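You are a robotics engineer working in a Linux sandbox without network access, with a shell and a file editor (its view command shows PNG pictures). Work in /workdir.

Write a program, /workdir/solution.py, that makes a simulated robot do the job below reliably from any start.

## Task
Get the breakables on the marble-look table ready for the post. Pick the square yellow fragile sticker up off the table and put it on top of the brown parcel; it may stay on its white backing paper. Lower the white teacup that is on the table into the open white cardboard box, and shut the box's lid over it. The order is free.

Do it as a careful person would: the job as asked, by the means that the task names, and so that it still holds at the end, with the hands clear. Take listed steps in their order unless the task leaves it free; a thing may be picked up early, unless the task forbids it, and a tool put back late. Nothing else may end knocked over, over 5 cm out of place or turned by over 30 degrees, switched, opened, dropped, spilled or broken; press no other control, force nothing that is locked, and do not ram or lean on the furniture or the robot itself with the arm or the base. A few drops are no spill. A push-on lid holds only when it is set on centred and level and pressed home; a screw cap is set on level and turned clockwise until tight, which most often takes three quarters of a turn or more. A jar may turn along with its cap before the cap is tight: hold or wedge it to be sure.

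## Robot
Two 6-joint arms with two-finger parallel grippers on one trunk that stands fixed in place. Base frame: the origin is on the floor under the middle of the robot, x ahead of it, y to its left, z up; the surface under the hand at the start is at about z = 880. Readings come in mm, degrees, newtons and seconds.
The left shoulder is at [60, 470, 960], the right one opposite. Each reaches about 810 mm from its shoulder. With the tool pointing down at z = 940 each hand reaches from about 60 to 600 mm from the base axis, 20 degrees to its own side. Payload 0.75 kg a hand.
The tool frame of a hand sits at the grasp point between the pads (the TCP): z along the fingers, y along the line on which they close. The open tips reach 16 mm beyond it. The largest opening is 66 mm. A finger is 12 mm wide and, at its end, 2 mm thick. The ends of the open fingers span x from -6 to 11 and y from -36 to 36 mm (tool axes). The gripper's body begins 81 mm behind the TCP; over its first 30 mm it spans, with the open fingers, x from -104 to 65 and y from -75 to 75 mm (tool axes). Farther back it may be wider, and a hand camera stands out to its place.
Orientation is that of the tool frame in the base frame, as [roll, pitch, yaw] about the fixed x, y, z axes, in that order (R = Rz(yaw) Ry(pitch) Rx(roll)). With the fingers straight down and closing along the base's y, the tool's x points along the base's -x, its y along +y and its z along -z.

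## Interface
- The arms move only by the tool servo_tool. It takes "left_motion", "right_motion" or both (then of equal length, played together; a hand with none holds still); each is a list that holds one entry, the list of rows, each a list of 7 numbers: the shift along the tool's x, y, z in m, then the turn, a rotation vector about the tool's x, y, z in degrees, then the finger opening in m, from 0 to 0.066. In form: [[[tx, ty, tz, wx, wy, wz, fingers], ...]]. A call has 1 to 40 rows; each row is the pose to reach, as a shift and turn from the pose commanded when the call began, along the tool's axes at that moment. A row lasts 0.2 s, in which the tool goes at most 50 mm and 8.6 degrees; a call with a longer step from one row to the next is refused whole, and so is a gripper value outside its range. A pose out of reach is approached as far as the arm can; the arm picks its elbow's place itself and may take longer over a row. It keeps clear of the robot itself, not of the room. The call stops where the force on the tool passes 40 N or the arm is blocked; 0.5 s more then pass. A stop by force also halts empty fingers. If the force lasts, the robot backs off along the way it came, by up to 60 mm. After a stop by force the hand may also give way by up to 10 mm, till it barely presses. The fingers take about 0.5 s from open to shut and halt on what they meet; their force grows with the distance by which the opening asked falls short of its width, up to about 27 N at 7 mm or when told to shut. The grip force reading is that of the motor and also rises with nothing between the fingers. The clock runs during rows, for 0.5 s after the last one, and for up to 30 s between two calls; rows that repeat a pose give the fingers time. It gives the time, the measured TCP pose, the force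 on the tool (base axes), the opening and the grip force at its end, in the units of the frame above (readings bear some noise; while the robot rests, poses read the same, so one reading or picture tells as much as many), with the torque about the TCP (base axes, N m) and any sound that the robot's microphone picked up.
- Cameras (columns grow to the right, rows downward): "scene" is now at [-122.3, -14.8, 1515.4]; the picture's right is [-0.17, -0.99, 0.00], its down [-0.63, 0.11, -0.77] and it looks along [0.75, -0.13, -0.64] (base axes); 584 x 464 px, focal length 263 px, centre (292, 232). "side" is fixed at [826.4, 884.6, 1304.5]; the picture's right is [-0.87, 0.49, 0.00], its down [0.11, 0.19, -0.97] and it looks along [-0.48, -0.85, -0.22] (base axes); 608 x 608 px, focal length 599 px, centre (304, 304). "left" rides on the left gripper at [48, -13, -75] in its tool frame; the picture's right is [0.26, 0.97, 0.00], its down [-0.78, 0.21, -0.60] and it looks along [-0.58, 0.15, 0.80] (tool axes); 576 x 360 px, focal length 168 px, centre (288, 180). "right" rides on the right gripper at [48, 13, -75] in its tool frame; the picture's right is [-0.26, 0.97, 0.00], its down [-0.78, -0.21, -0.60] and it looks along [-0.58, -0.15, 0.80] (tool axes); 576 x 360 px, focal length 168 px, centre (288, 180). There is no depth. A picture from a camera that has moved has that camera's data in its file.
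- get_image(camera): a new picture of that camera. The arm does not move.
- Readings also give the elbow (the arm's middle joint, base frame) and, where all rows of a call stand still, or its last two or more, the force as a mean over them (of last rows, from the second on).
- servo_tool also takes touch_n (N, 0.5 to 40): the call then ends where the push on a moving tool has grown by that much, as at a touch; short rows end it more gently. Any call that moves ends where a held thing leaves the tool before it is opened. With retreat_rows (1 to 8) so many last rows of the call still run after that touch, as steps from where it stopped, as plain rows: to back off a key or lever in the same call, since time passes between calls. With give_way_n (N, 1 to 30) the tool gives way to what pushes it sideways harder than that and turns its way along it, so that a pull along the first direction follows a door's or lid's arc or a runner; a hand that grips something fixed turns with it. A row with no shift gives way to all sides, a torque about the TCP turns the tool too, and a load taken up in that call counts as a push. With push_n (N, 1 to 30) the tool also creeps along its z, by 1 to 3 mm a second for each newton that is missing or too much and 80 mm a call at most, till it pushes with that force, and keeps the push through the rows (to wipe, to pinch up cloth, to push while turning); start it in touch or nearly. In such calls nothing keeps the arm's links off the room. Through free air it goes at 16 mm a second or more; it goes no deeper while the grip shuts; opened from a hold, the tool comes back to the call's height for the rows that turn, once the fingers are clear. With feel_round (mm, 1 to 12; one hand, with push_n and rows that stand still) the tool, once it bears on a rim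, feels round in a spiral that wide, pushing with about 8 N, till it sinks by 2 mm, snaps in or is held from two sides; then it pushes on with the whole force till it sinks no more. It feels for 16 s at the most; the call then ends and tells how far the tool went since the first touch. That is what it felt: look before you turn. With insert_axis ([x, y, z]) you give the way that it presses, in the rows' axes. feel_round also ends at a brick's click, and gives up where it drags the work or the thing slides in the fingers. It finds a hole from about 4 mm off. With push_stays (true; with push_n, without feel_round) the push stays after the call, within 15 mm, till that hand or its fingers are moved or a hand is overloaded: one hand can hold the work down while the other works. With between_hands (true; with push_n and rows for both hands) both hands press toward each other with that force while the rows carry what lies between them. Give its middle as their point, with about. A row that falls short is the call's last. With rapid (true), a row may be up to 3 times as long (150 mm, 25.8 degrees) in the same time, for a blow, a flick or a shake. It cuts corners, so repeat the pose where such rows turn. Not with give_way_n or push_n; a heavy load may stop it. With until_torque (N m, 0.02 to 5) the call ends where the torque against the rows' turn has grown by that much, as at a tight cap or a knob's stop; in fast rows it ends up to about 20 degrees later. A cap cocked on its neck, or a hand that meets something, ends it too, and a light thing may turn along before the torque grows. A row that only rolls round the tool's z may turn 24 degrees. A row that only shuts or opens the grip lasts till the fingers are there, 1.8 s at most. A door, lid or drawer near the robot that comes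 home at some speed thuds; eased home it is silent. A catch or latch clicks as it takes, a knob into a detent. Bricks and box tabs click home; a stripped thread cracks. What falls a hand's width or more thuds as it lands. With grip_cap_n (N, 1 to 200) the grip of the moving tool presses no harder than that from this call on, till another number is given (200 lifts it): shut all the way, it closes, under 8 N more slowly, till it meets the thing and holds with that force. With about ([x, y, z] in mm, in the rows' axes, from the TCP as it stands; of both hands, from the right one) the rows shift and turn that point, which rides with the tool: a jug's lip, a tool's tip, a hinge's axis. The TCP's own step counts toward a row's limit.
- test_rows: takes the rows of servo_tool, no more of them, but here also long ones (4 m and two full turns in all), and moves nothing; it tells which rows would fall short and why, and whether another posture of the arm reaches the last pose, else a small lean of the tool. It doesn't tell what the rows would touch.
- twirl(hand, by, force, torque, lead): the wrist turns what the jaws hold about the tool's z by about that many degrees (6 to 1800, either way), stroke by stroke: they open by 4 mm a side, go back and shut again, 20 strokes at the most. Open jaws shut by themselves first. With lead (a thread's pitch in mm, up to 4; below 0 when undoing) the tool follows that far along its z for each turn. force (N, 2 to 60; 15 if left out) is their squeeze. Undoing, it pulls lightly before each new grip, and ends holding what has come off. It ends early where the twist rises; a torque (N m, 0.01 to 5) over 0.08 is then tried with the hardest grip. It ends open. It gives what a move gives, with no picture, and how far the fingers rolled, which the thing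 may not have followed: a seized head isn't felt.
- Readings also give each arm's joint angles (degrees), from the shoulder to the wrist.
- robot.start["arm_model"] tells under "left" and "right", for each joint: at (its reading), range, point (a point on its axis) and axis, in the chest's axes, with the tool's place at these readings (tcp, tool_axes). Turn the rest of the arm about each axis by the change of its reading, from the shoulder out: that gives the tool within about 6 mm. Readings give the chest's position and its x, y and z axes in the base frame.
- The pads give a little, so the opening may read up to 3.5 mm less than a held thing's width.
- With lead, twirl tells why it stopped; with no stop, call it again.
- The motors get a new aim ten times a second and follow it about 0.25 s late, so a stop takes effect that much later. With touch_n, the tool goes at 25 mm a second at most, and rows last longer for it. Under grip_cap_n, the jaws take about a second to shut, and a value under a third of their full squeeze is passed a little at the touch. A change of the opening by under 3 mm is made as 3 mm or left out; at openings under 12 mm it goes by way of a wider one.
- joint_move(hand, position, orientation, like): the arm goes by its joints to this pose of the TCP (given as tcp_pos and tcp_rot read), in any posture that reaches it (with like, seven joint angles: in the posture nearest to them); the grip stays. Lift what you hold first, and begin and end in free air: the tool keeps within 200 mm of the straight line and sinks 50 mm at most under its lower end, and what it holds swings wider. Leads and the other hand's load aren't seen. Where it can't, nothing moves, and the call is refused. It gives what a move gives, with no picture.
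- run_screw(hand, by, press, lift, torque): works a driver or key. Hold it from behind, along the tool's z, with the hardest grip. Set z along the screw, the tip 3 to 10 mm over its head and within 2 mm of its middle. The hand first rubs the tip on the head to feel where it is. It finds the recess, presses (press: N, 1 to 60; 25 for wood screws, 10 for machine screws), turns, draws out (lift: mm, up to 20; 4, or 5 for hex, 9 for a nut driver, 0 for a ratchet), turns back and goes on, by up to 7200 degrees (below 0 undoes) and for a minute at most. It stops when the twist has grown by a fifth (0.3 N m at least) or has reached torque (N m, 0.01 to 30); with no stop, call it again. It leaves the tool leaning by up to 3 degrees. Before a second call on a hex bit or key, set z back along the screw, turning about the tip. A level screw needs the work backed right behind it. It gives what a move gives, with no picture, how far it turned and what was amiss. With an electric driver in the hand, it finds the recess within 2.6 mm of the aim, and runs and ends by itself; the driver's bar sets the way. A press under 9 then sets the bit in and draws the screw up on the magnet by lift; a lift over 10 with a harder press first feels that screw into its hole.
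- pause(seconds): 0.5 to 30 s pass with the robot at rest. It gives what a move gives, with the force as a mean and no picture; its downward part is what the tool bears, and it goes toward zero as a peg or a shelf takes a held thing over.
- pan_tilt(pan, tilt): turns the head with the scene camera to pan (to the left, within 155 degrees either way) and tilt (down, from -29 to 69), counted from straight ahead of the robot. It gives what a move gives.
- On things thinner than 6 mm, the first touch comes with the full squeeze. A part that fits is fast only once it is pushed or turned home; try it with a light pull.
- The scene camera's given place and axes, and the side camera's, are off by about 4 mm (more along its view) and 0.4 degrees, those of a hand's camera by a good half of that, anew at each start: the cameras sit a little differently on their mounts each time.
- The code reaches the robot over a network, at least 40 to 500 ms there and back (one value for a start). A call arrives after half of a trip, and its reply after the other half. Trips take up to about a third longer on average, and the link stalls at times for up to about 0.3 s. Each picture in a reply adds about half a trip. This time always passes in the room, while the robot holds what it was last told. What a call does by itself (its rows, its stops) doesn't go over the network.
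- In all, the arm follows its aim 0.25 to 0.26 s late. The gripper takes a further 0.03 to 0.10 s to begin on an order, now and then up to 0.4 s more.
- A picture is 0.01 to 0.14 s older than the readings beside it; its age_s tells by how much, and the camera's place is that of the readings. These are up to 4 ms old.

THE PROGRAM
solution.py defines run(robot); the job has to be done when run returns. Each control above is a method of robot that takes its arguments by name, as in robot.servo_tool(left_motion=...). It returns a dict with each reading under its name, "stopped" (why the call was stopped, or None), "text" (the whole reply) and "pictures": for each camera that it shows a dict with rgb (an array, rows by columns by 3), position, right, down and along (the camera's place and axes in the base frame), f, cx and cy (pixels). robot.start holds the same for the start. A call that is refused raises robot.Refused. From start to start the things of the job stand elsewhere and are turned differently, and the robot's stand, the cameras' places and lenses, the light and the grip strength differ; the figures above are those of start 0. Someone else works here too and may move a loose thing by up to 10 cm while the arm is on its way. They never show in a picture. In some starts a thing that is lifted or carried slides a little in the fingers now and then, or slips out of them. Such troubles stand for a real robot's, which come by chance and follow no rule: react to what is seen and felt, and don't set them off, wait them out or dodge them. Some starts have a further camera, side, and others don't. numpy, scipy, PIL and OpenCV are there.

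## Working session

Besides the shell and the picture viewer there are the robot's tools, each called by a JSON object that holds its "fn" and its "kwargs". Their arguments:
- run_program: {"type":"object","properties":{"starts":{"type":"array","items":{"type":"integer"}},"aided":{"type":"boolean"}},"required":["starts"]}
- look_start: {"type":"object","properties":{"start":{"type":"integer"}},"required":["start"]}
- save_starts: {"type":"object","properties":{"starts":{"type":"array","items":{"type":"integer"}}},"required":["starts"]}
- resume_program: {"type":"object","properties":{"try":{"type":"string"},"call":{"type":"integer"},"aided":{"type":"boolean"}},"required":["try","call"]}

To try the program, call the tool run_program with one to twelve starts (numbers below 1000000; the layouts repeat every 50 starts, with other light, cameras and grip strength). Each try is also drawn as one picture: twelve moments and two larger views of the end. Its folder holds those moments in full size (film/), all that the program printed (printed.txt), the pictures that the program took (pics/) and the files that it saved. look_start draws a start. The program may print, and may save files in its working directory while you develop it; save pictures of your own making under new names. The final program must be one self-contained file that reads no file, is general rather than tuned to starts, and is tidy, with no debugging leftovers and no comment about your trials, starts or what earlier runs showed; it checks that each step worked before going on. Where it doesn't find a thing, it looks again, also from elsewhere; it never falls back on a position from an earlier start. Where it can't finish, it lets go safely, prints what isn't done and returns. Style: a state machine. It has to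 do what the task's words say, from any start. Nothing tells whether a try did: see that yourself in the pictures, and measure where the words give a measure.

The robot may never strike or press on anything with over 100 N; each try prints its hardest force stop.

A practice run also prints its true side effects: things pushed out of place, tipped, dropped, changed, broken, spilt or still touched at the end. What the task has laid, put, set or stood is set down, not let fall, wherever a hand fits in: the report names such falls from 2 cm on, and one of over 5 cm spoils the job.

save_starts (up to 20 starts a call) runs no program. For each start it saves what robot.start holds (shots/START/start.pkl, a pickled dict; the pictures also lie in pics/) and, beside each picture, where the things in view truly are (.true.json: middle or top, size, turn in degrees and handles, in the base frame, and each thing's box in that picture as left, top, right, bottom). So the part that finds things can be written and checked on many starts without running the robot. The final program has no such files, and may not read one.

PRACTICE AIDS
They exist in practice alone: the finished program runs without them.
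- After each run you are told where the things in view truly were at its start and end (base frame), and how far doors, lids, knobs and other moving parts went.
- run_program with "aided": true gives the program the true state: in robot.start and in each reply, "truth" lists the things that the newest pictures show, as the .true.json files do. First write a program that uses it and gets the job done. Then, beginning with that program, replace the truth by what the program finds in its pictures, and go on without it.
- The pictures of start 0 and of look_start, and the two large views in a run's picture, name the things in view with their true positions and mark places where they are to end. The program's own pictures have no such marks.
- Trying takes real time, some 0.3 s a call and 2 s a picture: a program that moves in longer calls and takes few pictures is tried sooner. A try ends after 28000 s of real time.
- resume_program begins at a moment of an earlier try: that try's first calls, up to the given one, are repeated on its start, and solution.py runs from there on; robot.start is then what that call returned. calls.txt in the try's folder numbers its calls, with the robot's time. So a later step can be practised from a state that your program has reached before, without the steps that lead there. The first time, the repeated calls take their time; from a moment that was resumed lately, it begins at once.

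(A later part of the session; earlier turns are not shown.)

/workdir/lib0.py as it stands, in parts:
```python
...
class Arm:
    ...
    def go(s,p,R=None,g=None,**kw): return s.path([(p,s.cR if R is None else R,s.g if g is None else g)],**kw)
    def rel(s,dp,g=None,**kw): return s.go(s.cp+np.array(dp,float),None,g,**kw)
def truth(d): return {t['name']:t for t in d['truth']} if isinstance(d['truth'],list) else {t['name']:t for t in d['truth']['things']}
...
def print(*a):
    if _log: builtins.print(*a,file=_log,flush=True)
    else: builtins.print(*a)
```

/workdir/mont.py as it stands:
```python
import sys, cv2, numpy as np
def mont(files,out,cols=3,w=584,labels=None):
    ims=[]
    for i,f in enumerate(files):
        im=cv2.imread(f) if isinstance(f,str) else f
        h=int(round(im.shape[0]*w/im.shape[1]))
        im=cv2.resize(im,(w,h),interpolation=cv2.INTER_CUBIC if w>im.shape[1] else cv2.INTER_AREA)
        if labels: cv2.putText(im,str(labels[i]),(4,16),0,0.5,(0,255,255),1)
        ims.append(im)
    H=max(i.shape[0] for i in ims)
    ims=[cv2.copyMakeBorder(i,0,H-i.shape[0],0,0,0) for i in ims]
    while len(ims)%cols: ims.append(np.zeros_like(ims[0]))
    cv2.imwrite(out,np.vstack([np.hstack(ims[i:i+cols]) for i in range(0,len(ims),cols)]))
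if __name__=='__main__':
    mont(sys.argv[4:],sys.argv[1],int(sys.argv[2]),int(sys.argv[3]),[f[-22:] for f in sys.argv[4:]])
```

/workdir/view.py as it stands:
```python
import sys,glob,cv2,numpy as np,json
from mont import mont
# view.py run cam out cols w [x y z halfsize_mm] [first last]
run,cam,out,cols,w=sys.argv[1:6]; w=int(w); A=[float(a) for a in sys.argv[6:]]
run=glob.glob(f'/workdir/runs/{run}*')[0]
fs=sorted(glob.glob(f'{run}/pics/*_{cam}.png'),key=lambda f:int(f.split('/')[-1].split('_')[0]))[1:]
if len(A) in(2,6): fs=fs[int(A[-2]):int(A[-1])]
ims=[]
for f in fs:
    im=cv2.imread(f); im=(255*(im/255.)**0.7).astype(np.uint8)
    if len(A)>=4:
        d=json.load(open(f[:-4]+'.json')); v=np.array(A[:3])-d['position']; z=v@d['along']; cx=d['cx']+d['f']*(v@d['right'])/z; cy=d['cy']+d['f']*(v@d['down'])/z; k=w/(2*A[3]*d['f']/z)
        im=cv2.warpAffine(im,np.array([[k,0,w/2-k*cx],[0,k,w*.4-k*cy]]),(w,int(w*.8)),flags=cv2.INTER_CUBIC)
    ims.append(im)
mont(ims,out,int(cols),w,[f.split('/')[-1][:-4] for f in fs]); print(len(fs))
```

{"fn": "run_program", "kwargs": {"starts": [20], "aided": true}}

```text
start 20: the program ran to its end; ended at 86 s after 90 calls; force stops 0; side effects: backing is still touched; sticker is still touched; picture: runs/006_start20/film.png
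truly, at the start (base frame, mm): fragile sticker middle [550.0, 70.0, 883.0], its own corners [[598.0, 121.0, 884.0], [500.0, 116.0, 895.0], [502.0, 19.0, 884.0], [601.0, 23.0, 893.0]], 100% lying open; small parcel middle [404.0, -76.0, 927.0], turned 108.0 degrees; teacup middle [364.0, -289.0, 911.0], turned 34.0 degrees; white mailer box top [558.0, -368.0, 882.0], turned -145.0 degrees; white mailer box lid middle [605.0, -436.0, 1033.0], turned to 105.0 degrees (shut 0.0, open 115.0); mailer box middle [558.0, -368.0, 917.0], turned -145.0 degrees
truly, at the end (base frame, mm): fragile sticker middle [508.0, 127.0, 954.0], its own corners [[550.0, 183.0, 953.0], [458.0, 164.0, 977.0], [466.0, 71.0, 958.0], [564.0, 86.0, 955.0]], 100% lying open; small parcel middle [404.0, -76.0, 927.0], turned 108.0 degrees; teacup middle [364.0, -289.0, 911.0], turned 34.0 degrees; white mailer box top [558.0, -368.0, 882.0], turned -145.0 degrees; white mailer box lid middle [605.0, -436.0, 1033.0], turned to 105.0 degrees (shut 0.0, open 115.0); white backing paper middle [508.0, 127.0, 954.0], its own corners [[552.0, 186.0, 953.0], [457.0, 165.0, 979.0], [464.0, 68.0, 959.0], [566.0, 84.0, 956.0]], 100% lying open; roll of warning tape middle [755.0, 375.0, 904.0], turned -90.0 degrees; mailer box middle [558.0, -368.0, 917.0], turned -145.0 degrees
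truly, parts that move: white mailer box lid turns from 0 (shut) to 115 (open) degrees: 105 at the start, 105 to 105 on the way, 105 at the end
  return _methods._mean(a, axis=axis, dtype=dtype,
  ret = ret.dtype.type(ret / rcount)
```

```bash
cd /workdir; grep -v "+\]" runs/006_start20/log.txt | cut -c1-150; python3 view.py 006 side tmp/a.png 4 450 520 100 920 110
```

```text
  TRUTH [[598.0, 121.0, 884.0], [500.0, 116.0, 895.0], [502.0, 19.0, 884.0], [601.0, 23.0, 893.0]] [550.0, 70.0, 883.0] 1.0 None
[left ] t=4.9 p=[ 478.8  132.1 1000.6] err=[-3.5  3.2 -2.7] rerr=[1.  0.4 0. ] F=[-11.8   8.   -1.9] w=30.0 gf=0.0 stop=None pics=[] 
[left pre] t=6.6 p=[486.6 124.8 940.4] err=[ 0.9 -0.9  4.3] rerr=[ 0.2 -0.5 -0.5] F=[ 1.9 -3.   5.5] w=30.0 gf=0.1 stop=None pics=[] 
  settled pre 1 [-0.6 -0.2  1. ]
  look [-0.4  2.1  8.1 -4.1 -1.   4. ] 47 0.37165649577711657 tip rel corner [-14.2  14.1  36.9]
[left pre2] t=9.2 p=[487.8 124.3 898.2] err=[-0.8  3.5 -1.8] rerr=[0.3 0.1 0.4] F=[-12.9   8.9   0.9] w=30.0 gf=0.1 stop=None pics=[] 
  settled pre2 1 [-0.7 -0.9  0.5]
  look [ 0.3  2.2  8.2 -3.8 -0.9  3.9] 45 0.6125166882239893 tip rel corner [-6.1  8.   7.7]
[left low] t=11.4 p=[492.5 117.6 900.1] err=[1.6 3.3 0.8] rerr=[ 0.8 -0.1  0.1] F=[-3.8  3.7  5.7] w=30.0 gf=0.0 stop=None pics=[] 
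  settled low 5 [ 1.2 -0.1  2.3]
  look [ 1.2  2.3  8.7 -3.4 -0.8  3.9] 43 0.5908856109056221 tip rel corner [-6.4  5.9  0.2]
  TRUTH [[598.0, 121.0, 884.0], [500.0, 116.0, 895.0], [502.0, 19.0, 884.0], [601.0, 23.0, 893.0]] [550.0, 70.0, 883.0] 1.0 [[600.0, 123.0, 885.0], [4
[left in] t=18.6 p=[507.4 104.5 900.4] err=[-1.2  2.2 -2.1] rerr=[ 0.8  0.3 -0.1] F=[-13.4   9.8   0.9] w=30.0 gf=0.1 stop=None pics=[] 
  settled in 5 [ 1.1 -0.5  2. ]
  TRUTH [[600.0, 118.0, 884.0], [502.0, 112.0, 891.0], [506.0, 14.0, 886.0], [604.0, 21.0, 897.0]] [553.0, 66.0, 883.0] 1.0 [[602.0, 120.0, 884.0], [5
[left half] t=26.4 p=[502.5 105.1 889.5] err=[ 0.3 -1.3 -7. ] rerr=[ 0.9  0.5 -0.4] F=[ 8.  -9.2  2.2] w=14.4 gf=0.1 stop=None pics=[] 
  TRUTH [[601.0, 117.0, 884.0], [503.0, 110.0, 891.0], [507.0, 12.0, 886.0], [605.0, 19.0, 897.0]] [554.0, 65.0, 883.0] 1.0 [[603.0, 119.0, 884.0], [5
[left close] t=29.1 p=[499.8 108.1 885.1] err=[ 1.4 -2.4 -6.4] rerr=[ 1.   0.3 -0.6] F=[ 14.3 -12.6   1.3] w=1.5 gf=25.7 stop=None pics=[] 
  TRUTH [[599.0, 119.0, 888.0], [504.0, 110.0, 892.0], [504.0, 15.0, 893.0], [601.0, 24.0, 915.0]] [552.0, 67.0, 889.0] 1.0 [[601.0, 121.0, 889.0], [5
[left lift] t=32.0 p=[496.3 112.3 947.3] err=[ -2.1   1.8 -24.2] rerr=[ 1.8  1.7 -0.1] F=[-1.3  0.8 -9.7] w=1.5 gf=25.6 stop=None pics=[] 
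  TRUTH [[588.0, 127.0, 913.0], [499.0, 112.0, 955.0], [495.0, 21.0, 917.0], [590.0, 31.0, 890.0]] [541.0, 74.0, 914.0] 0.92 [[590.0, 129.0, 913.0], [
[left tilt] t=33.7 p=[500.  111.1 953.1] err=[  1.6   0.6 -18.4] rerr=[ 2.1  1.2 -0.6] F=[15.4 -9.2 -4.9] w=1.5 gf=25.9 stop=None pics=[] 
  TRUTH [[598.0, 134.0, 931.0], [505.0, 117.0, 961.0], [513.0, 22.0, 938.0], [610.0, 36.0, 924.0]] [555.0, 78.0, 933.0] 1.0 [[600.0, 136.0, 932.0], [5
[left down] t=35.5 p=[501.2 108.6 933.2] err=[ 2.1 -2.8 19.5] rerr=[ 0.5 -0.5  0.6] F=[ 0.9 -1.1  1.7] w=1.5 gf=25.8 stop=None pics=[] 
  settled down 5 [-0.6  1.  -3.4]
[left ] t=42.8 p=[501.4 110.6 899. ] err=[ 2.1 -8.9 85.2] rerr=[-2.4  6.3  7.8] F=[-8.   1.8  8.6] w=19.6 gf=0.0 stop=None pics=[] 
  TRUTH [[598.0, 139.0, 884.0], [502.0, 126.0, 893.0], [509.0, 30.0, 887.0], [607.0, 42.0, 900.0]] [554.0, 84.0, 884.0] 1.0 [[600.0, 141.0, 884.0], [5
[left ] t=44.6 p=[489.4 120.7 896.1] err=[ 15.8 -22.5  77.3] rerr=[-1.3  7.   7.9] F=[ 13.9 -10.1  -2.5] w=18.9 gf=0.0 stop=None pics=[] 
[left ] t=46.0 p=[490.1 121.3 962.8] err=[ 16.5 -21.9  64. ] rerr=[1.2 6.3 5.7] F=[-1.3 -0.3 -8.5] w=19.6 gf=0.0 stop=None pics=[] 
  TRUTH [[584.0, 139.0, 934.0], [490.0, 128.0, 964.0], [489.0, 35.0, 934.0], [587.0, 41.0, 919.0]] [536.0, 87.0, 933.0] 0.97 [[586.0, 141.0, 935.0], [
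[left ] t=48.0 p=[ 506.7  116.4 1086.1] err=[ 28.7 -19.   84.4] rerr=[0.2 4.5 5.6] F=[-21.9  16.5 -13.7] w=30.3 gf=0.0 stop=None pics=[] 
[left pre] t=50.9 p=[465.6 130.9 922.3] err=[ 16.3 -23.5  75. ] rerr=[1.3 6.1 6.1] F=[ 14.6 -10.8  -0.1] w=30.3 gf=0.0 stop=None pics=[] 
  settled pre 2 [-0.3  0.3 -0. ]
  look [ 13.3 -10.  -20.1 -14.3 -16.1  -1.7] 43 1.142397097953668 tip rel corner [ 5.3 -2.4  8.3]
[left pre2] t=54.7 p=[474.  137.3 949.3] err=[ 13.8 -23.3  86.2] rerr=[0.3 4.4 5.4] F=[-18.8  14.1  -4.6] w=30.3 gf=0.1 stop=None pics=[] 
  settled pre2 2 [-0.1  0.4  0.5]
  look [0. 0. 0. 0. 0. 0.] 0 nan tip rel corner [-26.3  20.8  32.2]
[left low] t=58.3 p=[483.5 129.4 896.2] err=[ 12.5 -21.5  84.2] rerr=[0.6 5.6 5.8] F=[ 4.3 -4.1 10.1] w=31.1 gf=1.0 stop=None pics=[] 
  settled low 5 [-1.6  0.1 -2.9]
  look [ 7.4 -8.7  0.3 -7.2 -5.9 -0.9] 40 0.8708003001883269 tip rel corner [ 5.6 -6.2  4. ]
  TRUTH [[570.0, 153.0, 885.0], [478.0, 136.0, 910.0], [483.0, 42.0, 886.0], [581.0, 55.0, 888.0]] [526.0, 98.0, 885.0] 1.0 [[571.0, 155.0, 885.0], [4
[left in] t=65.4 p=[495.6 124.  922.8] err=[ 14.7 -18.1  85.1] rerr=[0.  4.4 5.6] F=[-15.4  13.7  -2.7] w=30.3 gf=0.0 stop=None pics=[] 
  settled in 1 [ 0.8 -0.3 -0.7]
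  TRUTH [[572.0, 150.0, 884.0], [481.0, 131.0, 907.0], [487.0, 38.0, 884.0], [585.0, 52.0, 890.0]] [529.0, 94.0, 884.0] 1.0 [[574.0, 152.0, 885.0], [4
[left half] t=68.4 p=[489.5 126.  893.7] err=[ 14.4 -20.2  77.9] rerr=[0.6 5.2 5.7] F=[12.9 -9.5  3.8] w=14.8 gf=0.0 stop=None pics=[] 
  TRUTH [[575.0, 147.0, 884.0], [483.0, 129.0, 900.0], [490.0, 35.0, 885.0], [587.0, 50.0, 897.0]] [533.0, 91.0, 884.0] 1.0 [[577.0, 149.0, 884.0], [4
[left close] t=71.1 p=[484.7 129.4 892.2] err=[ 14.3 -22.   78.9] rerr=[0.6 5.1 5.8] F=[ 16.9 -11.7   2.8] w=1.5 gf=25.7 stop=None pics=[] 
  TRUTH [[570.0, 150.0, 888.0], [484.0, 127.0, 901.0], [482.0, 40.0, 893.0], [577.0, 55.0, 914.0]] [526.0, 95.0, 889.0] 0.99 [[572.0, 152.0, 889.0], [
[left lift] t=74.0 p=[486.9 129.6 956.1] err=[ 16.5 -21.8  62.8] rerr=[1.9 6.2 5.8] F=[-1.3  0.2 -8.9] w=1.5 gf=26.5 stop=None pics=[] 
  TRUTH [[559.0, 161.0, 910.0], [486.0, 127.0, 966.0], [475.0, 48.0, 913.0], [566.0, 68.0, 881.0]] [517.0, 104.0, 912.0] 0.81 [[561.0, 163.0, 910.0], 
[left tilt] t=76.5 p=[489.7 129.  964.1] err=[ 19.3 -22.4  70.8] rerr=[1.6 6.2 5.4] F=[14.  -9.5 -1.3] w=1.5 gf=25.9 stop=None pics=[] 
  TRUTH [[575.0, 158.0, 938.0], [488.0, 134.0, 977.0], [501.0, 40.0, 954.0], [594.0, 62.0, 929.0]] [537.0, 99.0, 944.0] 0.97 [[577.0, 160.0, 938.0], [
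[left down] t=78.6 p=[478.3 133.2 924.3] err=[ 13.2 -24.3  91.4] rerr=[-0.2  4.2  5.4] F=[ 0.1 -0.5  3.6] w=1.5 gf=26.4 stop=None pics=[] 
  settled down 2 [-1.3 -1.7  1.8]
[left ] t=81.9 p=[486.1 136.3 902.3] err=[  9.7 -20.9  85.6] rerr=[0.3 4.6 5.5] F=[-10.7   6.2   2.5] w=19.6 gf=0.0 stop=None pics=[] 
  TRUTH [[574.0, 166.0, 886.0], [482.0, 145.0, 908.0], [491.0, 52.0, 889.0], [589.0, 68.0, 888.0]] [533.0, 109.0, 886.0] 1.0 [[576.0, 168.0, 886.0], [
[left ] t=83.9 p=[460.7 156.6 896.1] err=[ 10.4 -24.   74.4] rerr=[1.2 5.7 5.6] F=[14.  -9.1 -4. ] w=19.6 gf=0.1 stop=None pics=[] 
[left ] t=85.2 p=[463.9 156.8 970.4] err=[ 13.6 -23.8  68.7] rerr=[1.4 5.9 5.4] F=[-0.9 -0.7 -9.2] w=19.6 gf=0.0 stop=None pics=[] 
  TRUTH [[550.0, 183.0, 952.0], [458.0, 164.0, 977.0], [466.0, 71.0, 957.0], [564.0, 86.0, 953.0]] [508.0, 127.0, 953.0] 1.0 [[552.0, 186.0, 952.0], [
17
```

View /workdir/tmp/a.png

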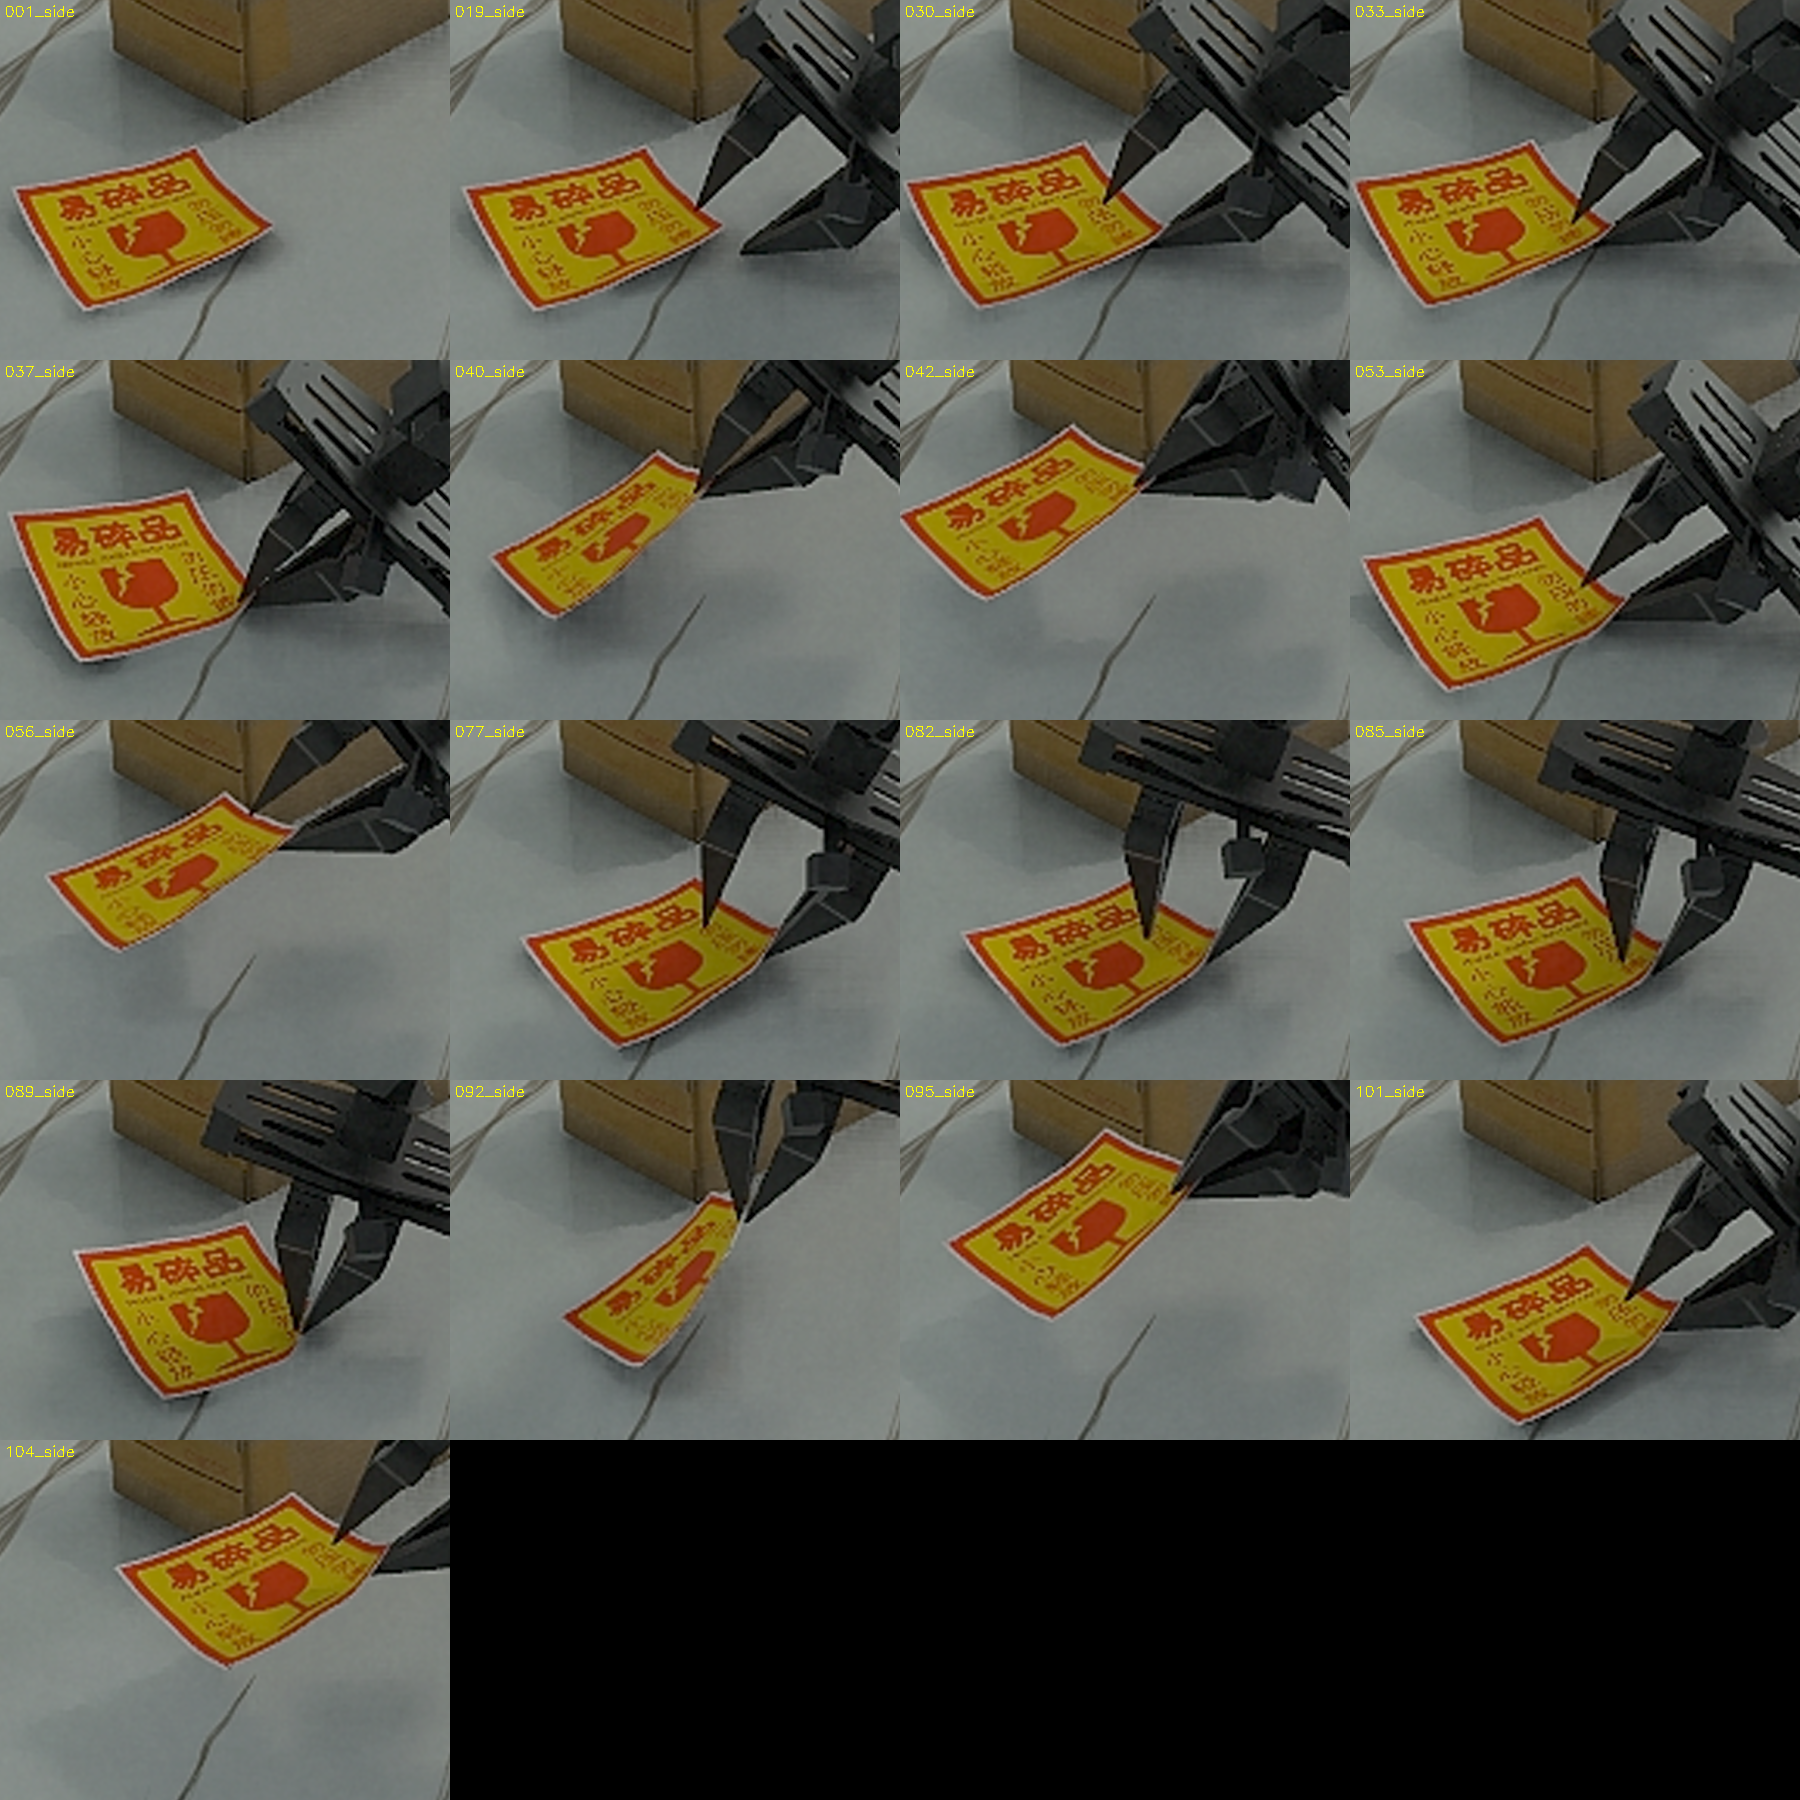

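```bash
cd /workdir; grep  "^\[" runs/006_start20/log.txt | cut -c1-130 | sed -n 5,36p; grep TRUTH runs/006_start20/log.txt | sed -n '1p;5,9p' ; python3 view.py 006 left tmp/a.png 3 576 3 12
```

```text
[left pre2+] t=10.2 p=[490.7 120.9 902.8] err=[-0.1  4.3 -2.2] rerr=[0.8 0.1 0.2] F=[-12.3   9.3   0.3] w=30.0 gf=0.0 stop=None pi
[left low] t=11.4 p=[492.5 117.6 900.1] err=[1.6 3.3 0.8] rerr=[ 0.8 -0.1  0.1] F=[-3.8  3.7  5.7] w=30.0 gf=0.0 stop=None pics=[]
[left low+] t=12.3 p=[491.8 116.8 899.2] err=[2.6 1.5 2.9] rerr=[ 0.5 -0.2 -0. ] F=[ 2.8 -2.2  6.5] w=30.0 gf=0.0 stop=None pics=[
[left low+] t=13.2 p=[490.  118.1 896.1] err=[1.9 1.  1.9] rerr=[ 0.3 -0.2 -0.2] F=[ 4.3 -2.6  4.5] w=30.0 gf=0.1 stop=None pics=[
[left low+] t=14.2 p=[490.7 118.9 895.7] err=[1.8 1.3 0.5] rerr=[ 0.3 -0.3  0.2] F=[-3.1  3.9  2.2] w=30.0 gf=0.1 stop=None pics=[
[left low+] t=15.1 p=[489.7 118.2 895.2] err=[ 0.7  0.8 -1.4] rerr=[ 0.4 -0.2 -0.2] F=[-3.4  1.6  2.3] w=30.0 gf=0.1 stop=None pic
[left low+] t=16.0 p=[489.5 118.3 894.9] err=[-0.6  0.5 -3.6] rerr=[ 0.4 -0.1 -0.4] F=[-7.5  3.4 -1.2] w=29.6 gf=0.0 stop=None pic
[left low+] t=16.9 p=[489.6 118.7 894.8] err=[-1.7  0.6 -5.9] rerr=[ 0.5  0.2 -0.2] F=[-6.8  3.6 -1.7] w=29.6 gf=0.1 stop=None pic
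[left in] t=18.6 p=[507.4 104.5 900.4] err=[-1.2  2.2 -2.1] rerr=[ 0.8  0.3 -0.1] F=[-13.4   9.8   0.9] w=30.0 gf=0.1 stop=None pi
[left in+] t=19.8 p=[509.  102.3 898.4] err=[ 0.9  1.6 -0.4] rerr=[ 0.4  0.1 -0.1] F=[-2.8  2.9  4.6] w=30.0 gf=0.0 stop=None pics
[left in+] t=20.7 p=[508.5 102.  897.8] err=[2.5 0.8 0.8] rerr=[ 0.4 -0.3 -0.1] F=[ 4.8 -1.7  4.3] w=30.0 gf=0.1 stop=None pics=[]
[left in+] t=21.6 p=[506.4 102.8 894.9] err=[ 2.1  0.7 -0.9] rerr=[ 0.5 -0.1 -0.1] F=[ 5.1 -4.7  4.9] w=30.0 gf=0.0 stop=None pics
[left in+] t=22.5 p=[506.3 102.8 894.7] err=[ 1.5  0.6 -2.9] rerr=[ 0.5 -0.2 -0.2] F=[ 5.1 -3.5  3.4] w=29.6 gf=0.1 stop=None pics
[left in+] t=23.4 p=[506.3 102.8 894.6] err=[ 0.9  0.6 -4.9] rerr=[ 0.6 -0.2 -0.2] F=[-1.   2.4 -0.2] w=29.6 gf=0.1 stop=None pics
[left in+] t=24.3 p=[505.8 103.4 894.6] err=[-0.1  1.1 -7. ] rerr=[ 1.   0.2 -0.1] F=[-3.9  2.8 -3.3] w=29.2 gf=0.0 stop=None pics
[left half] t=26.4 p=[502.5 105.1 889.5] err=[ 0.3 -1.3 -7. ] rerr=[ 0.9  0.5 -0.4] F=[ 8.  -9.2  2.2] w=14.4 gf=0.1 stop=None pic
[left close] t=29.1 p=[499.8 108.1 885.1] err=[ 1.4 -2.4 -6.4] rerr=[ 1.   0.3 -0.6] F=[ 14.3 -12.6   1.3] w=1.5 gf=25.7 stop=None
[left lift] t=32.0 p=[496.3 112.3 947.3] err=[ -2.1   1.8 -24.2] rerr=[ 1.8  1.7 -0.1] F=[-1.3  0.8 -9.7] w=1.5 gf=25.6 stop=None 
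[left tilt] t=33.7 p=[500.  111.1 953.1] err=[  1.6   0.6 -18.4] rerr=[ 2.1  1.2 -0.6] F=[15.4 -9.2 -4.9] w=1.5 gf=25.9 stop=None 
[left down] t=35.5 p=[501.2 108.6 933.2] err=[ 2.1 -2.8 19.5] rerr=[ 0.5 -0.5  0.6] F=[ 0.9 -1.1  1.7] w=1.5 gf=25.8 stop=None pic
[left down+] t=36.5 p=[501.5 109.9 923.4] err=[ 2.9 -4.8 47.6] rerr=[-2.4  1.3  3.6] F=[-0.2 -2.3  5.5] w=1.5 gf=25.4 stop=None pi
[left down+] t=37.6 p=[501.  110.7 913.4] err=[ 3.2 -6.1 65.7] rerr=[-3.6  2.5  5.4] F=[-2.9 -1.5  5.8] w=1.5 gf=26.2 stop=None pi
[left down+] t=38.5 p=[499.4 111.8 903. ] err=[ 1.9 -6.3 73.4] rerr=[-2.3  2.6  5.2] F=[-7.6  4.6  5.5] w=1.5 gf=26.6 stop=None pi
[left down+] t=39.4 p=[499.8 111.6 900.2] err=[ 1.  -6.6 78.3] rerr=[-2.9  4.5  6.7] F=[-8.9  4.3 10.6] w=1.5 gf=26.1 stop=None pi
[left down+] t=40.4 p=[501.  111.1 898.5] err=[ 1.3 -7.5 81.5] rerr=[-2.4  5.2  7. ] F=[-7.4  2.8  8.7] w=1.5 gf=26.1 stop=None pi
[left down+] t=41.3 p=[501.3 111.  898.7] err=[ 2.  -8.5 84.9] rerr=[-2.3  6.3  7.8] F=[-5.8  3.5  8.9] w=1.5 gf=25.6 stop=None pi
[left ] t=42.8 p=[501.4 110.6 899. ] err=[ 2.1 -8.9 85.2] rerr=[-2.4  6.3  7.8] F=[-8.   1.8  8.6] w=19.6 gf=0.0 stop=None pics=[]
[left ] t=44.6 p=[489.4 120.7 896.1] err=[ 15.8 -22.5  77.3] rerr=[-1.3  7.   7.9] F=[ 13.9 -10.1  -2.5] w=18.9 gf=0.0 stop=None p
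[left ] t=46.0 p=[490.1 121.3 962.8] err=[ 16.5 -21.9  64. ] rerr=[1.2 6.3 5.7] F=[-1.3 -0.3 -8.5] w=19.6 gf=0.0 stop=None pics=[]
[left ] t=48.0 p=[ 506.7  116.4 1086.1] err=[ 28.7 -19.   84.4] rerr=[0.2 4.5 5.6] F=[-21.9  16.5 -13.7] w=30.3 gf=0.0 stop=None p
[left pre] t=50.9 p=[465.6 130.9 922.3] err=[ 16.3 -23.5  75. ] rerr=[1.3 6.1 6.1] F=[ 14.6 -10.8  -0.1] w=30.3 gf=0.0 stop=None p
[left pre+] t=51.8 p=[473.4 137.2 923.4] err=[ 11.6 -21.7  66.7] rerr=[1.8 6.3 5.6] F=[ 4.  -3.2 -4.9] w=30.3 gf=0.0 stop=None pic
  TRUTH [[598.0, 121.0, 884.0], [500.0, 116.0, 895.0], [502.0, 19.0, 884.0], [601.0, 23.0, 893.0]] [550.0, 70.0, 883.0] 1.0 None
  TRUTH [[599.0, 119.0, 888.0], [504.0, 110.0, 892.0], [504.0, 15.0, 893.0], [601.0, 24.0, 915.0]] [552.0, 67.0, 889.0] 1.0 [[601.0, 121.0, 889.0], [503.0, 111.0, 894.0], [502.0, 13.0, 894.0], [603.0, 22.0, 916.0]]
  TRUTH [[588.0, 127.0, 913.0], [499.0, 112.0, 955.0], [495.0, 21.0, 917.0], [590.0, 31.0, 890.0]] [541.0, 74.0, 914.0] 0.92 [[590.0, 129.0, 913.0], [498.0, 113.0, 957.0], [493.0, 19.0, 918.0], [592.0, 29.0, 890.0]]
  TRUTH [[598.0, 134.0, 931.0], [505.0, 117.0, 961.0], [513.0, 22.0, 938.0], [610.0, 36.0, 924.0]] [555.0, 78.0, 933.0] 1.0 [[600.0, 136.0, 932.0], [503.0, 119.0, 963.0], [512.0, 19.0, 939.0], [613.0, 35.0, 924.0]]
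  TRUTH [[598.0, 139.0, 884.0], [502.0, 126.0, 893.0], [509.0, 30.0, 887.0], [607.0, 42.0, 900.0]] [554.0, 84.0, 884.0] 1.0 [[600.0, 141.0, 884.0], [500.0, 127.0, 895.0], [507.0, 28.0, 888.0], [609.0, 40.0, 901.0]]
  TRUTH [[584.0, 139.0, 934.0], [490.0, 128.0, 964.0], [489.0, 35.0, 934.0], [587.0, 41.0, 919.0]] [536.0, 87.0, 933.0] 0.97 [[586.0, 141.0, 935.0], [489.0, 130.0, 966.0], [488.0, 33.0, 934.0], [589.0, 40.0, 920.0]]
9
```

View /workdir/tmp/a.png

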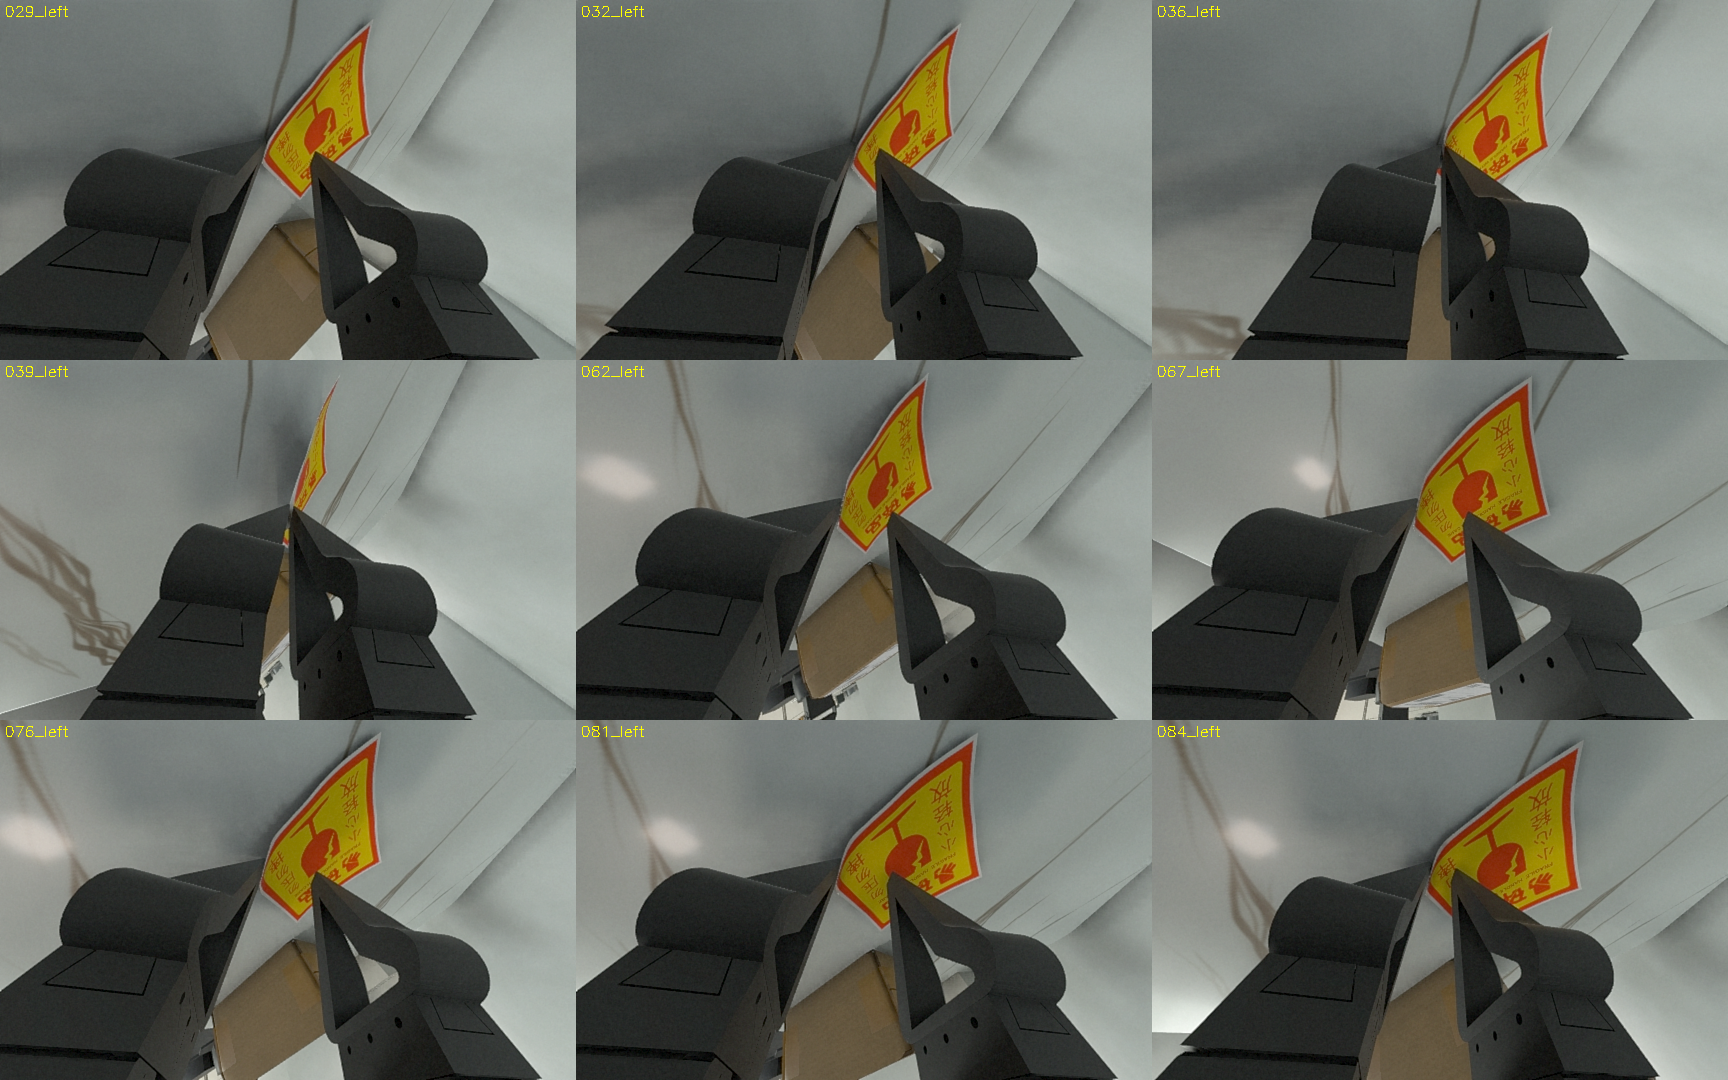

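```bash
cd /workdir; grep -n -B3 -A3 " 32.0 s" runs/006_start20/calls.txt; sed -i "s/ pics={list(d\['pictures'\])} {d.get('sound','')}\")/ q={np.round(d[s.h+'_joint angles'])[[0,1,3,4,5,6]]} {[l for l in d['text'].split(chr(10)) if not l.startswith(('t:','left_','right_','chest','head','left joints','right joints','stopped'))]}\")/" lib0.py
cat > e4.py <<'E'
def run(robot):
    L=Arm(robot,'left'); L.g=0
    def snap(): 
        d=robot.get_image(camera='side'); T=truth(d); s=T['fragile sticker']; print('  TRUTH',s['own_corners'],s['lies_open'])
    L.rel([0,0,-30]); snap()
    L.go(L.cp,None,20,hold=5); snap()
    L.go(L.cp,None,40,hold=5); snap()
    L.go(L.cp,None,66,hold=5); snap()
    L.rel([0,0,50]); snap()
    robot.pause(seconds=10); snap()
    robot.get_image(camera='left')
E
cat lib0.py vis0.py e4.py > solution.py
```

```text
30-30 29.1 s servo_tool
31-31 29.3 s get_image
32-32 29.6 s get_image
33:33 32.0 s servo_tool
34-34 32.2 s get_image
35-35 32.5 s get_image
36-36 33.7 s servo_tool
```

{"fn": "resume_program", "kwargs": {"try": "006_start20", "call": 33, "aided": true}}

```text
start 20: the program ran to its end; ended at 53 s after 13 calls; force stops 0; side effects: backing is still touched; picture: runs/007_start20/film.png
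truly, at the start (base frame, mm): fragile sticker middle [550.0, 70.0, 883.0], its own corners [[598.0, 121.0, 884.0], [500.0, 116.0, 895.0], [502.0, 19.0, 884.0], [601.0, 23.0, 893.0]], 100% lying open; small parcel middle [404.0, -76.0, 927.0], turned 108.0 degrees; teacup middle [364.0, -289.0, 911.0], turned 34.0 degrees; white mailer box top [558.0, -368.0, 882.0], turned -145.0 degrees; white mailer box lid middle [605.0, -436.0, 1033.0], turned to 105.0 degrees (shut 0.0, open 115.0); mailer box middle [558.0, -368.0, 917.0], turned -145.0 degrees
truly, at the end (base frame, mm): fragile sticker middle [526.0, 88.0, 918.0], its own corners [[573.0, 141.0, 918.0], [483.0, 127.0, 958.0], [480.0, 35.0, 921.0], [575.0, 45.0, 896.0]], 93% lying open; small parcel middle [404.0, -76.0, 927.0], turned 108.0 degrees; teacup middle [364.0, -289.0, 911.0], turned 34.0 degrees; white mailer box top [558.0, -368.0, 882.0], turned -145.0 degrees; white mailer box lid middle [605.0, -436.0, 1033.0], turned to 105.0 degrees (shut 0.0, open 115.0); white backing paper middle [526.0, 88.0, 918.0], its own corners [[575.0, 143.0, 918.0], [482.0, 128.0, 960.0], [478.0, 33.0, 922.0], [577.0, 43.0, 896.0]], 93% lying open; roll of warning tape middle [755.0, 375.0, 904.0], turned -90.0 degrees; mailer box middle [558.0, -368.0, 917.0], turned -145.0 degrees
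truly, parts that move: white mailer box lid turns from 0 (shut) to 115 (open) degrees: 105 at the start, 105 to 105 on the way, 105 at the end
```

```bash
cd /workdir; cat runs/007_start20/log.txt | cut -c1-200; cat > e4.py <<'E'
def run(robot):
    L=Arm(robot,'left'); L.g=15
    sg=-np.sign(L.R[2,1])
    def snap(): 
        d=robot.get_image(camera='side'); T=truth(d); s=T['fragile sticker']; print('  TRUTH',s['own_corners'],s['lies_open'])
    L.go(L.cp+L.cR[:,1]*sg*7+[0,0,2],None,0,step=2,hold=8,tag='close',grip_cap_n=3); robot.get_image(camera='left'); snap()
    L.rel([0,0,70],step=10); snap()
    L.rel([0,0,-45],step=10); snap()
    L.go(L.cp,None,20,hold=5); snap()
    L.rel([-20,20,0],step=5); 
    L.rel([0,0,60]); snap()
    robot.get_image(camera='left')
E
cat lib0.py vis0.py e4.py > solution.py
```

```text
[left ] t=32.9 p=[499.8 109.7 946. ] err=[ 3.4 -2.4 28.6] rerr=[-1.5 -2.1  0. ] F=[ 2.3 -2.7  5.5] w=1.5 gf=26.3 stop=None q=[  38.   21.   94.   11.   23. -108.] []
  TRUTH [[593.0, 124.0, 913.0], [503.0, 110.0, 952.0], [500.0, 18.0, 916.0], [596.0, 28.0, 892.0]] 0.94
[left ] t=35.3 p=[500.1 110.2 944. ] err=[ 3.7 -1.9 26.6] rerr=[-1.3 -2.2 -0.1] F=[-1.   2.5  3.2] w=19.6 gf=0.1 stop=None q=[  38.   21.   94.   11.   23. -108.] []
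  TRUTH [[589.0, 129.0, 907.0], [499.0, 115.0, 945.0], [497.0, 23.0, 909.0], [593.0, 33.0, 887.0]] 0.95
[left ] t=37.5 p=[499.6 109.7 943.2] err=[ 3.2 -2.4 25.8] rerr=[-1.3 -1.9 -0.1] F=[-0.3 -1.1  5.6] w=39.6 gf=0.1 stop=None q=[  38.   21.   94.   12.   23. -108.] []
  TRUTH [[584.0, 133.0, 899.0], [493.0, 119.0, 937.0], [491.0, 27.0, 902.0], [587.0, 36.0, 881.0]] 0.95
[left ] t=39.9 p=[499.1 109.3 942.7] err=[ 2.7 -2.8 25.3] rerr=[-1.5 -1.8 -0.3] F=[ 0.3 -1.3  3.5] w=65.5 gf=0.2 stop=None q=[  38.   21.   94.   12.   23. -109.] []
  TRUTH [[578.0, 137.0, 894.0], [486.0, 125.0, 927.0], [484.0, 32.0, 897.0], [582.0, 39.0, 882.0]] 0.97
[left ] t=41.3 p=[497.3 111.7 966.9] err=[ 0.9 -0.4 -0.5] rerr=[0.1 0.1 0. ] F=[-0.9  1.3 -8. ] w=65.5 gf=0.0 stop=None q=[  38.   20.   90.    9.   31. -105.] []
  TRUTH [[572.0, 142.0, 912.0], [483.0, 127.0, 953.0], [479.0, 36.0, 916.0], [574.0, 46.0, 890.0]] 0.93
  TRUTH [[573.0, 141.0, 918.0], [483.0, 127.0, 958.0], [480.0, 35.0, 921.0], [575.0, 45.0, 896.0]] 0.93
```

{"fn": "resume_program", "kwargs": {"try": "006_start20", "call": 27, "aided": true}}

```text
start 20: the program ran to its end; ended at 41 s after 13 calls; force stops 0; side effects: backing is still touched; picture: runs/008_start20/film.png
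truly, at the start (base frame, mm): fragile sticker middle [550.0, 70.0, 883.0], its own corners [[598.0, 121.0, 884.0], [500.0, 116.0, 895.0], [502.0, 19.0, 884.0], [601.0, 23.0, 893.0]], 100% lying open; small parcel middle [404.0, -76.0, 927.0], turned 108.0 degrees; teacup middle [364.0, -289.0, 911.0], turned 34.0 degrees; white mailer box top [558.0, -368.0, 882.0], turned -145.0 degrees; white mailer box lid middle [605.0, -436.0, 1033.0], turned to 105.0 degrees (shut 0.0, open 115.0); mailer box middle [558.0, -368.0, 917.0], turned -145.0 degrees
truly, at the end (base frame, mm): fragile sticker middle [519.0, 97.0, 923.0], its own corners [[566.0, 149.0, 923.0], [475.0, 136.0, 959.0], [472.0, 44.0, 926.0], [569.0, 52.0, 906.0]], 96% lying open; small parcel middle [404.0, -76.0, 927.0], turned 108.0 degrees; teacup middle [364.0, -289.0, 911.0], turned 34.0 degrees; white mailer box top [558.0, -368.0, 882.0], turned -145.0 degrees; white mailer box lid middle [605.0, -436.0, 1033.0], turned to 105.0 degrees (shut 0.0, open 115.0); white backing paper middle [519.0, 97.0, 923.0], its own corners [[568.0, 151.0, 923.0], [473.0, 137.0, 961.0], [471.0, 42.0, 926.0], [572.0, 50.0, 906.0]], 96% lying open; roll of warning tape middle [755.0, 375.0, 904.0], turned -90.0 degrees; mailer box middle [558.0, -368.0, 917.0], turned -145.0 degrees
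truly, parts that move: white mailer box lid turns from 0 (shut) to 115 (open) degrees: 105 at the start, 105 to 105 on the way, 105 at the end
```

```bash
cd /workdir; cat runs/008_start20/log.txt | cut -c1-200
```

```text
[left close] t=29.3 p=[499.9 108.4 885. ] err=[ 0.9 -0.6 -1.9] rerr=[-0.  -0.1  0.1] F=[10.  -8.5 -0.9] w=1.9 gf=3.9 stop=None q=[  38.   27.   97.   17.   16. -115.] []
  TRUTH [[600.0, 120.0, 888.0], [504.0, 110.0, 892.0], [505.0, 16.0, 892.0], [602.0, 24.0, 913.0]] 1.0
[left ] t=32.0 p=[495.9 112.5 939.5] err=[ -3.1   3.5 -17.4] rerr=[1.1 1.5 0. ] F=[-1.1 -0.1 -9.6] w=1.9 gf=3.1 stop=None q=[  38.   21.   93.   11.   27. -108.] []
  TRUTH [[588.0, 127.0, 905.0], [499.0, 113.0, 947.0], [494.0, 22.0, 908.0], [589.0, 32.0, 882.0]] 0.92
[left ] t=34.0 p=[499.8 109.9 922.8] err=[ 0.8  0.9 10.9] rerr=[-0.5 -0.6  0.2] F=[ 1.8 -2.8  6.2] w=1.9 gf=3.0 stop=None q=[  38.   23.   96.   14.   20. -111.] []
  TRUTH [[594.0, 125.0, 893.0], [503.0, 111.0, 929.0], [501.0, 19.0, 895.0], [599.0, 27.0, 882.0]] 0.98
[left ] t=36.4 p=[499.7 111.6 920.4] err=[0.7 2.6 8.5] rerr=[-0.3 -0.6  0.3] F=[-2.   2.2  3.8] w=20.0 gf=0.1 stop=None q=[  38.   23.   96.   14.   20. -111.] []
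  TRUTH [[592.0, 129.0, 891.0], [498.0, 117.0, 921.0], [499.0, 23.0, 893.0], [597.0, 31.0, 883.0]] 1.0
[left ] t=38.8 p=[477.5 130.2 901.9] err=[ -1.5   1.2 -10. ] rerr=[0.9 1.1 0.1] F=[ 13.4 -12.   -4.1] w=20.0 gf=0.0 stop=None q=[  37.   20.  103.   17.   17. -114.] []
[left ] t=39.9 p=[476.5 131.4 957.2] err=[ -2.5   2.4 -14.7] rerr=[1.  1.2 0.1] F=[-1.2 -0.4 -8.7] w=20.0 gf=0.1 stop=None q=[  37.   15.   99.   11.   27. -108.] []
  TRUTH [[567.0, 148.0, 925.0], [475.0, 136.0, 958.0], [473.0, 43.0, 929.0], [571.0, 50.0, 913.0]] 0.99
```

```bash
cd /workdir; sed -n 14,30p runs/006_start20/calls.txt | tr '\n' ';'; cat > e4.py <<'E'
def run(robot):
    L=Arm(robot,'left'); L.g=30
    def snap(): 
        d=robot.get_image(camera='side'); T=truth(d); s=T['fragile sticker']; print('  TRUTH',s['own_corners'],s['lies_open'])
    snap()
    L.rel([-25,25,0],step=5); snap()
    L.rel([0,0,60]); snap()
E
cat lib0.py vis0.py e4.py > solution.py
```

```text
14 16.0 s servo_tool;15 16.9 s servo_tool;16 17.1 s get_image;17 17.4 s get_image;18 18.6 s servo_tool;19 19.8 s servo_tool;20 20.7 s servo_tool;21 21.6 s servo_tool;22 22.5 s servo_tool;23 23.4 s servo_tool;24 24.3 s servo_tool;25 24.5 s get_image;26 24.8 s get_image;27 26.4 s servo_tool;28 26.6 s get_image;29 26.9 s get_image;30 29.1 s servo_tool;
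```

{"fn": "resume_program", "kwargs": {"try": "006_start20", "call": 25, "aided": true}}

```text
start 20: the program ran to its end; ended at 29 s after 5 calls; force stops 0; side effects: backing is still touched; sticker is still touched; picture: runs/009_start20/film.png
truly, at the start (base frame, mm): fragile sticker middle [550.0, 70.0, 883.0], its own corners [[598.0, 121.0, 884.0], [500.0, 116.0, 895.0], [502.0, 19.0, 884.0], [601.0, 23.0, 893.0]], 100% lying open; small parcel middle [404.0, -76.0, 927.0], turned 108.0 degrees; teacup middle [364.0, -289.0, 911.0], turned 34.0 degrees; white mailer box top [558.0, -368.0, 882.0], turned -145.0 degrees; white mailer box lid middle [605.0, -436.0, 1033.0], turned to 105.0 degrees (shut 0.0, open 115.0); mailer box middle [558.0, -368.0, 917.0], turned -145.0 degrees
truly, at the end (base frame, mm): fragile sticker middle [517.0, 99.0, 897.0], its own corners [[564.0, 152.0, 896.0], [474.0, 138.0, 936.0], [471.0, 46.0, 899.0], [568.0, 54.0, 881.0]], 95% lying open; small parcel middle [404.0, -76.0, 927.0], turned 108.0 degrees; teacup middle [364.0, -289.0, 911.0], turned 34.0 degrees; white mailer box top [558.0, -368.0, 882.0], turned -145.0 degrees; white mailer box lid middle [605.0, -436.0, 1033.0], turned to 105.0 degrees (shut 0.0, open 115.0); white backing paper middle [517.0, 99.0, 897.0], its own corners [[566.0, 154.0, 896.0], [473.0, 139.0, 938.0], [469.0, 44.0, 899.0], [570.0, 53.0, 881.0]], 96% lying open; roll of warning tape middle [755.0, 375.0, 904.0], turned -90.0 degrees; mailer box middle [558.0, -368.0, 917.0], turned -145.0 degrees
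truly, parts that move: white mailer box lid turns from 0 (shut) to 115 (open) degrees: 105 at the start, 105 to 105 on the way, 105 at the end
```

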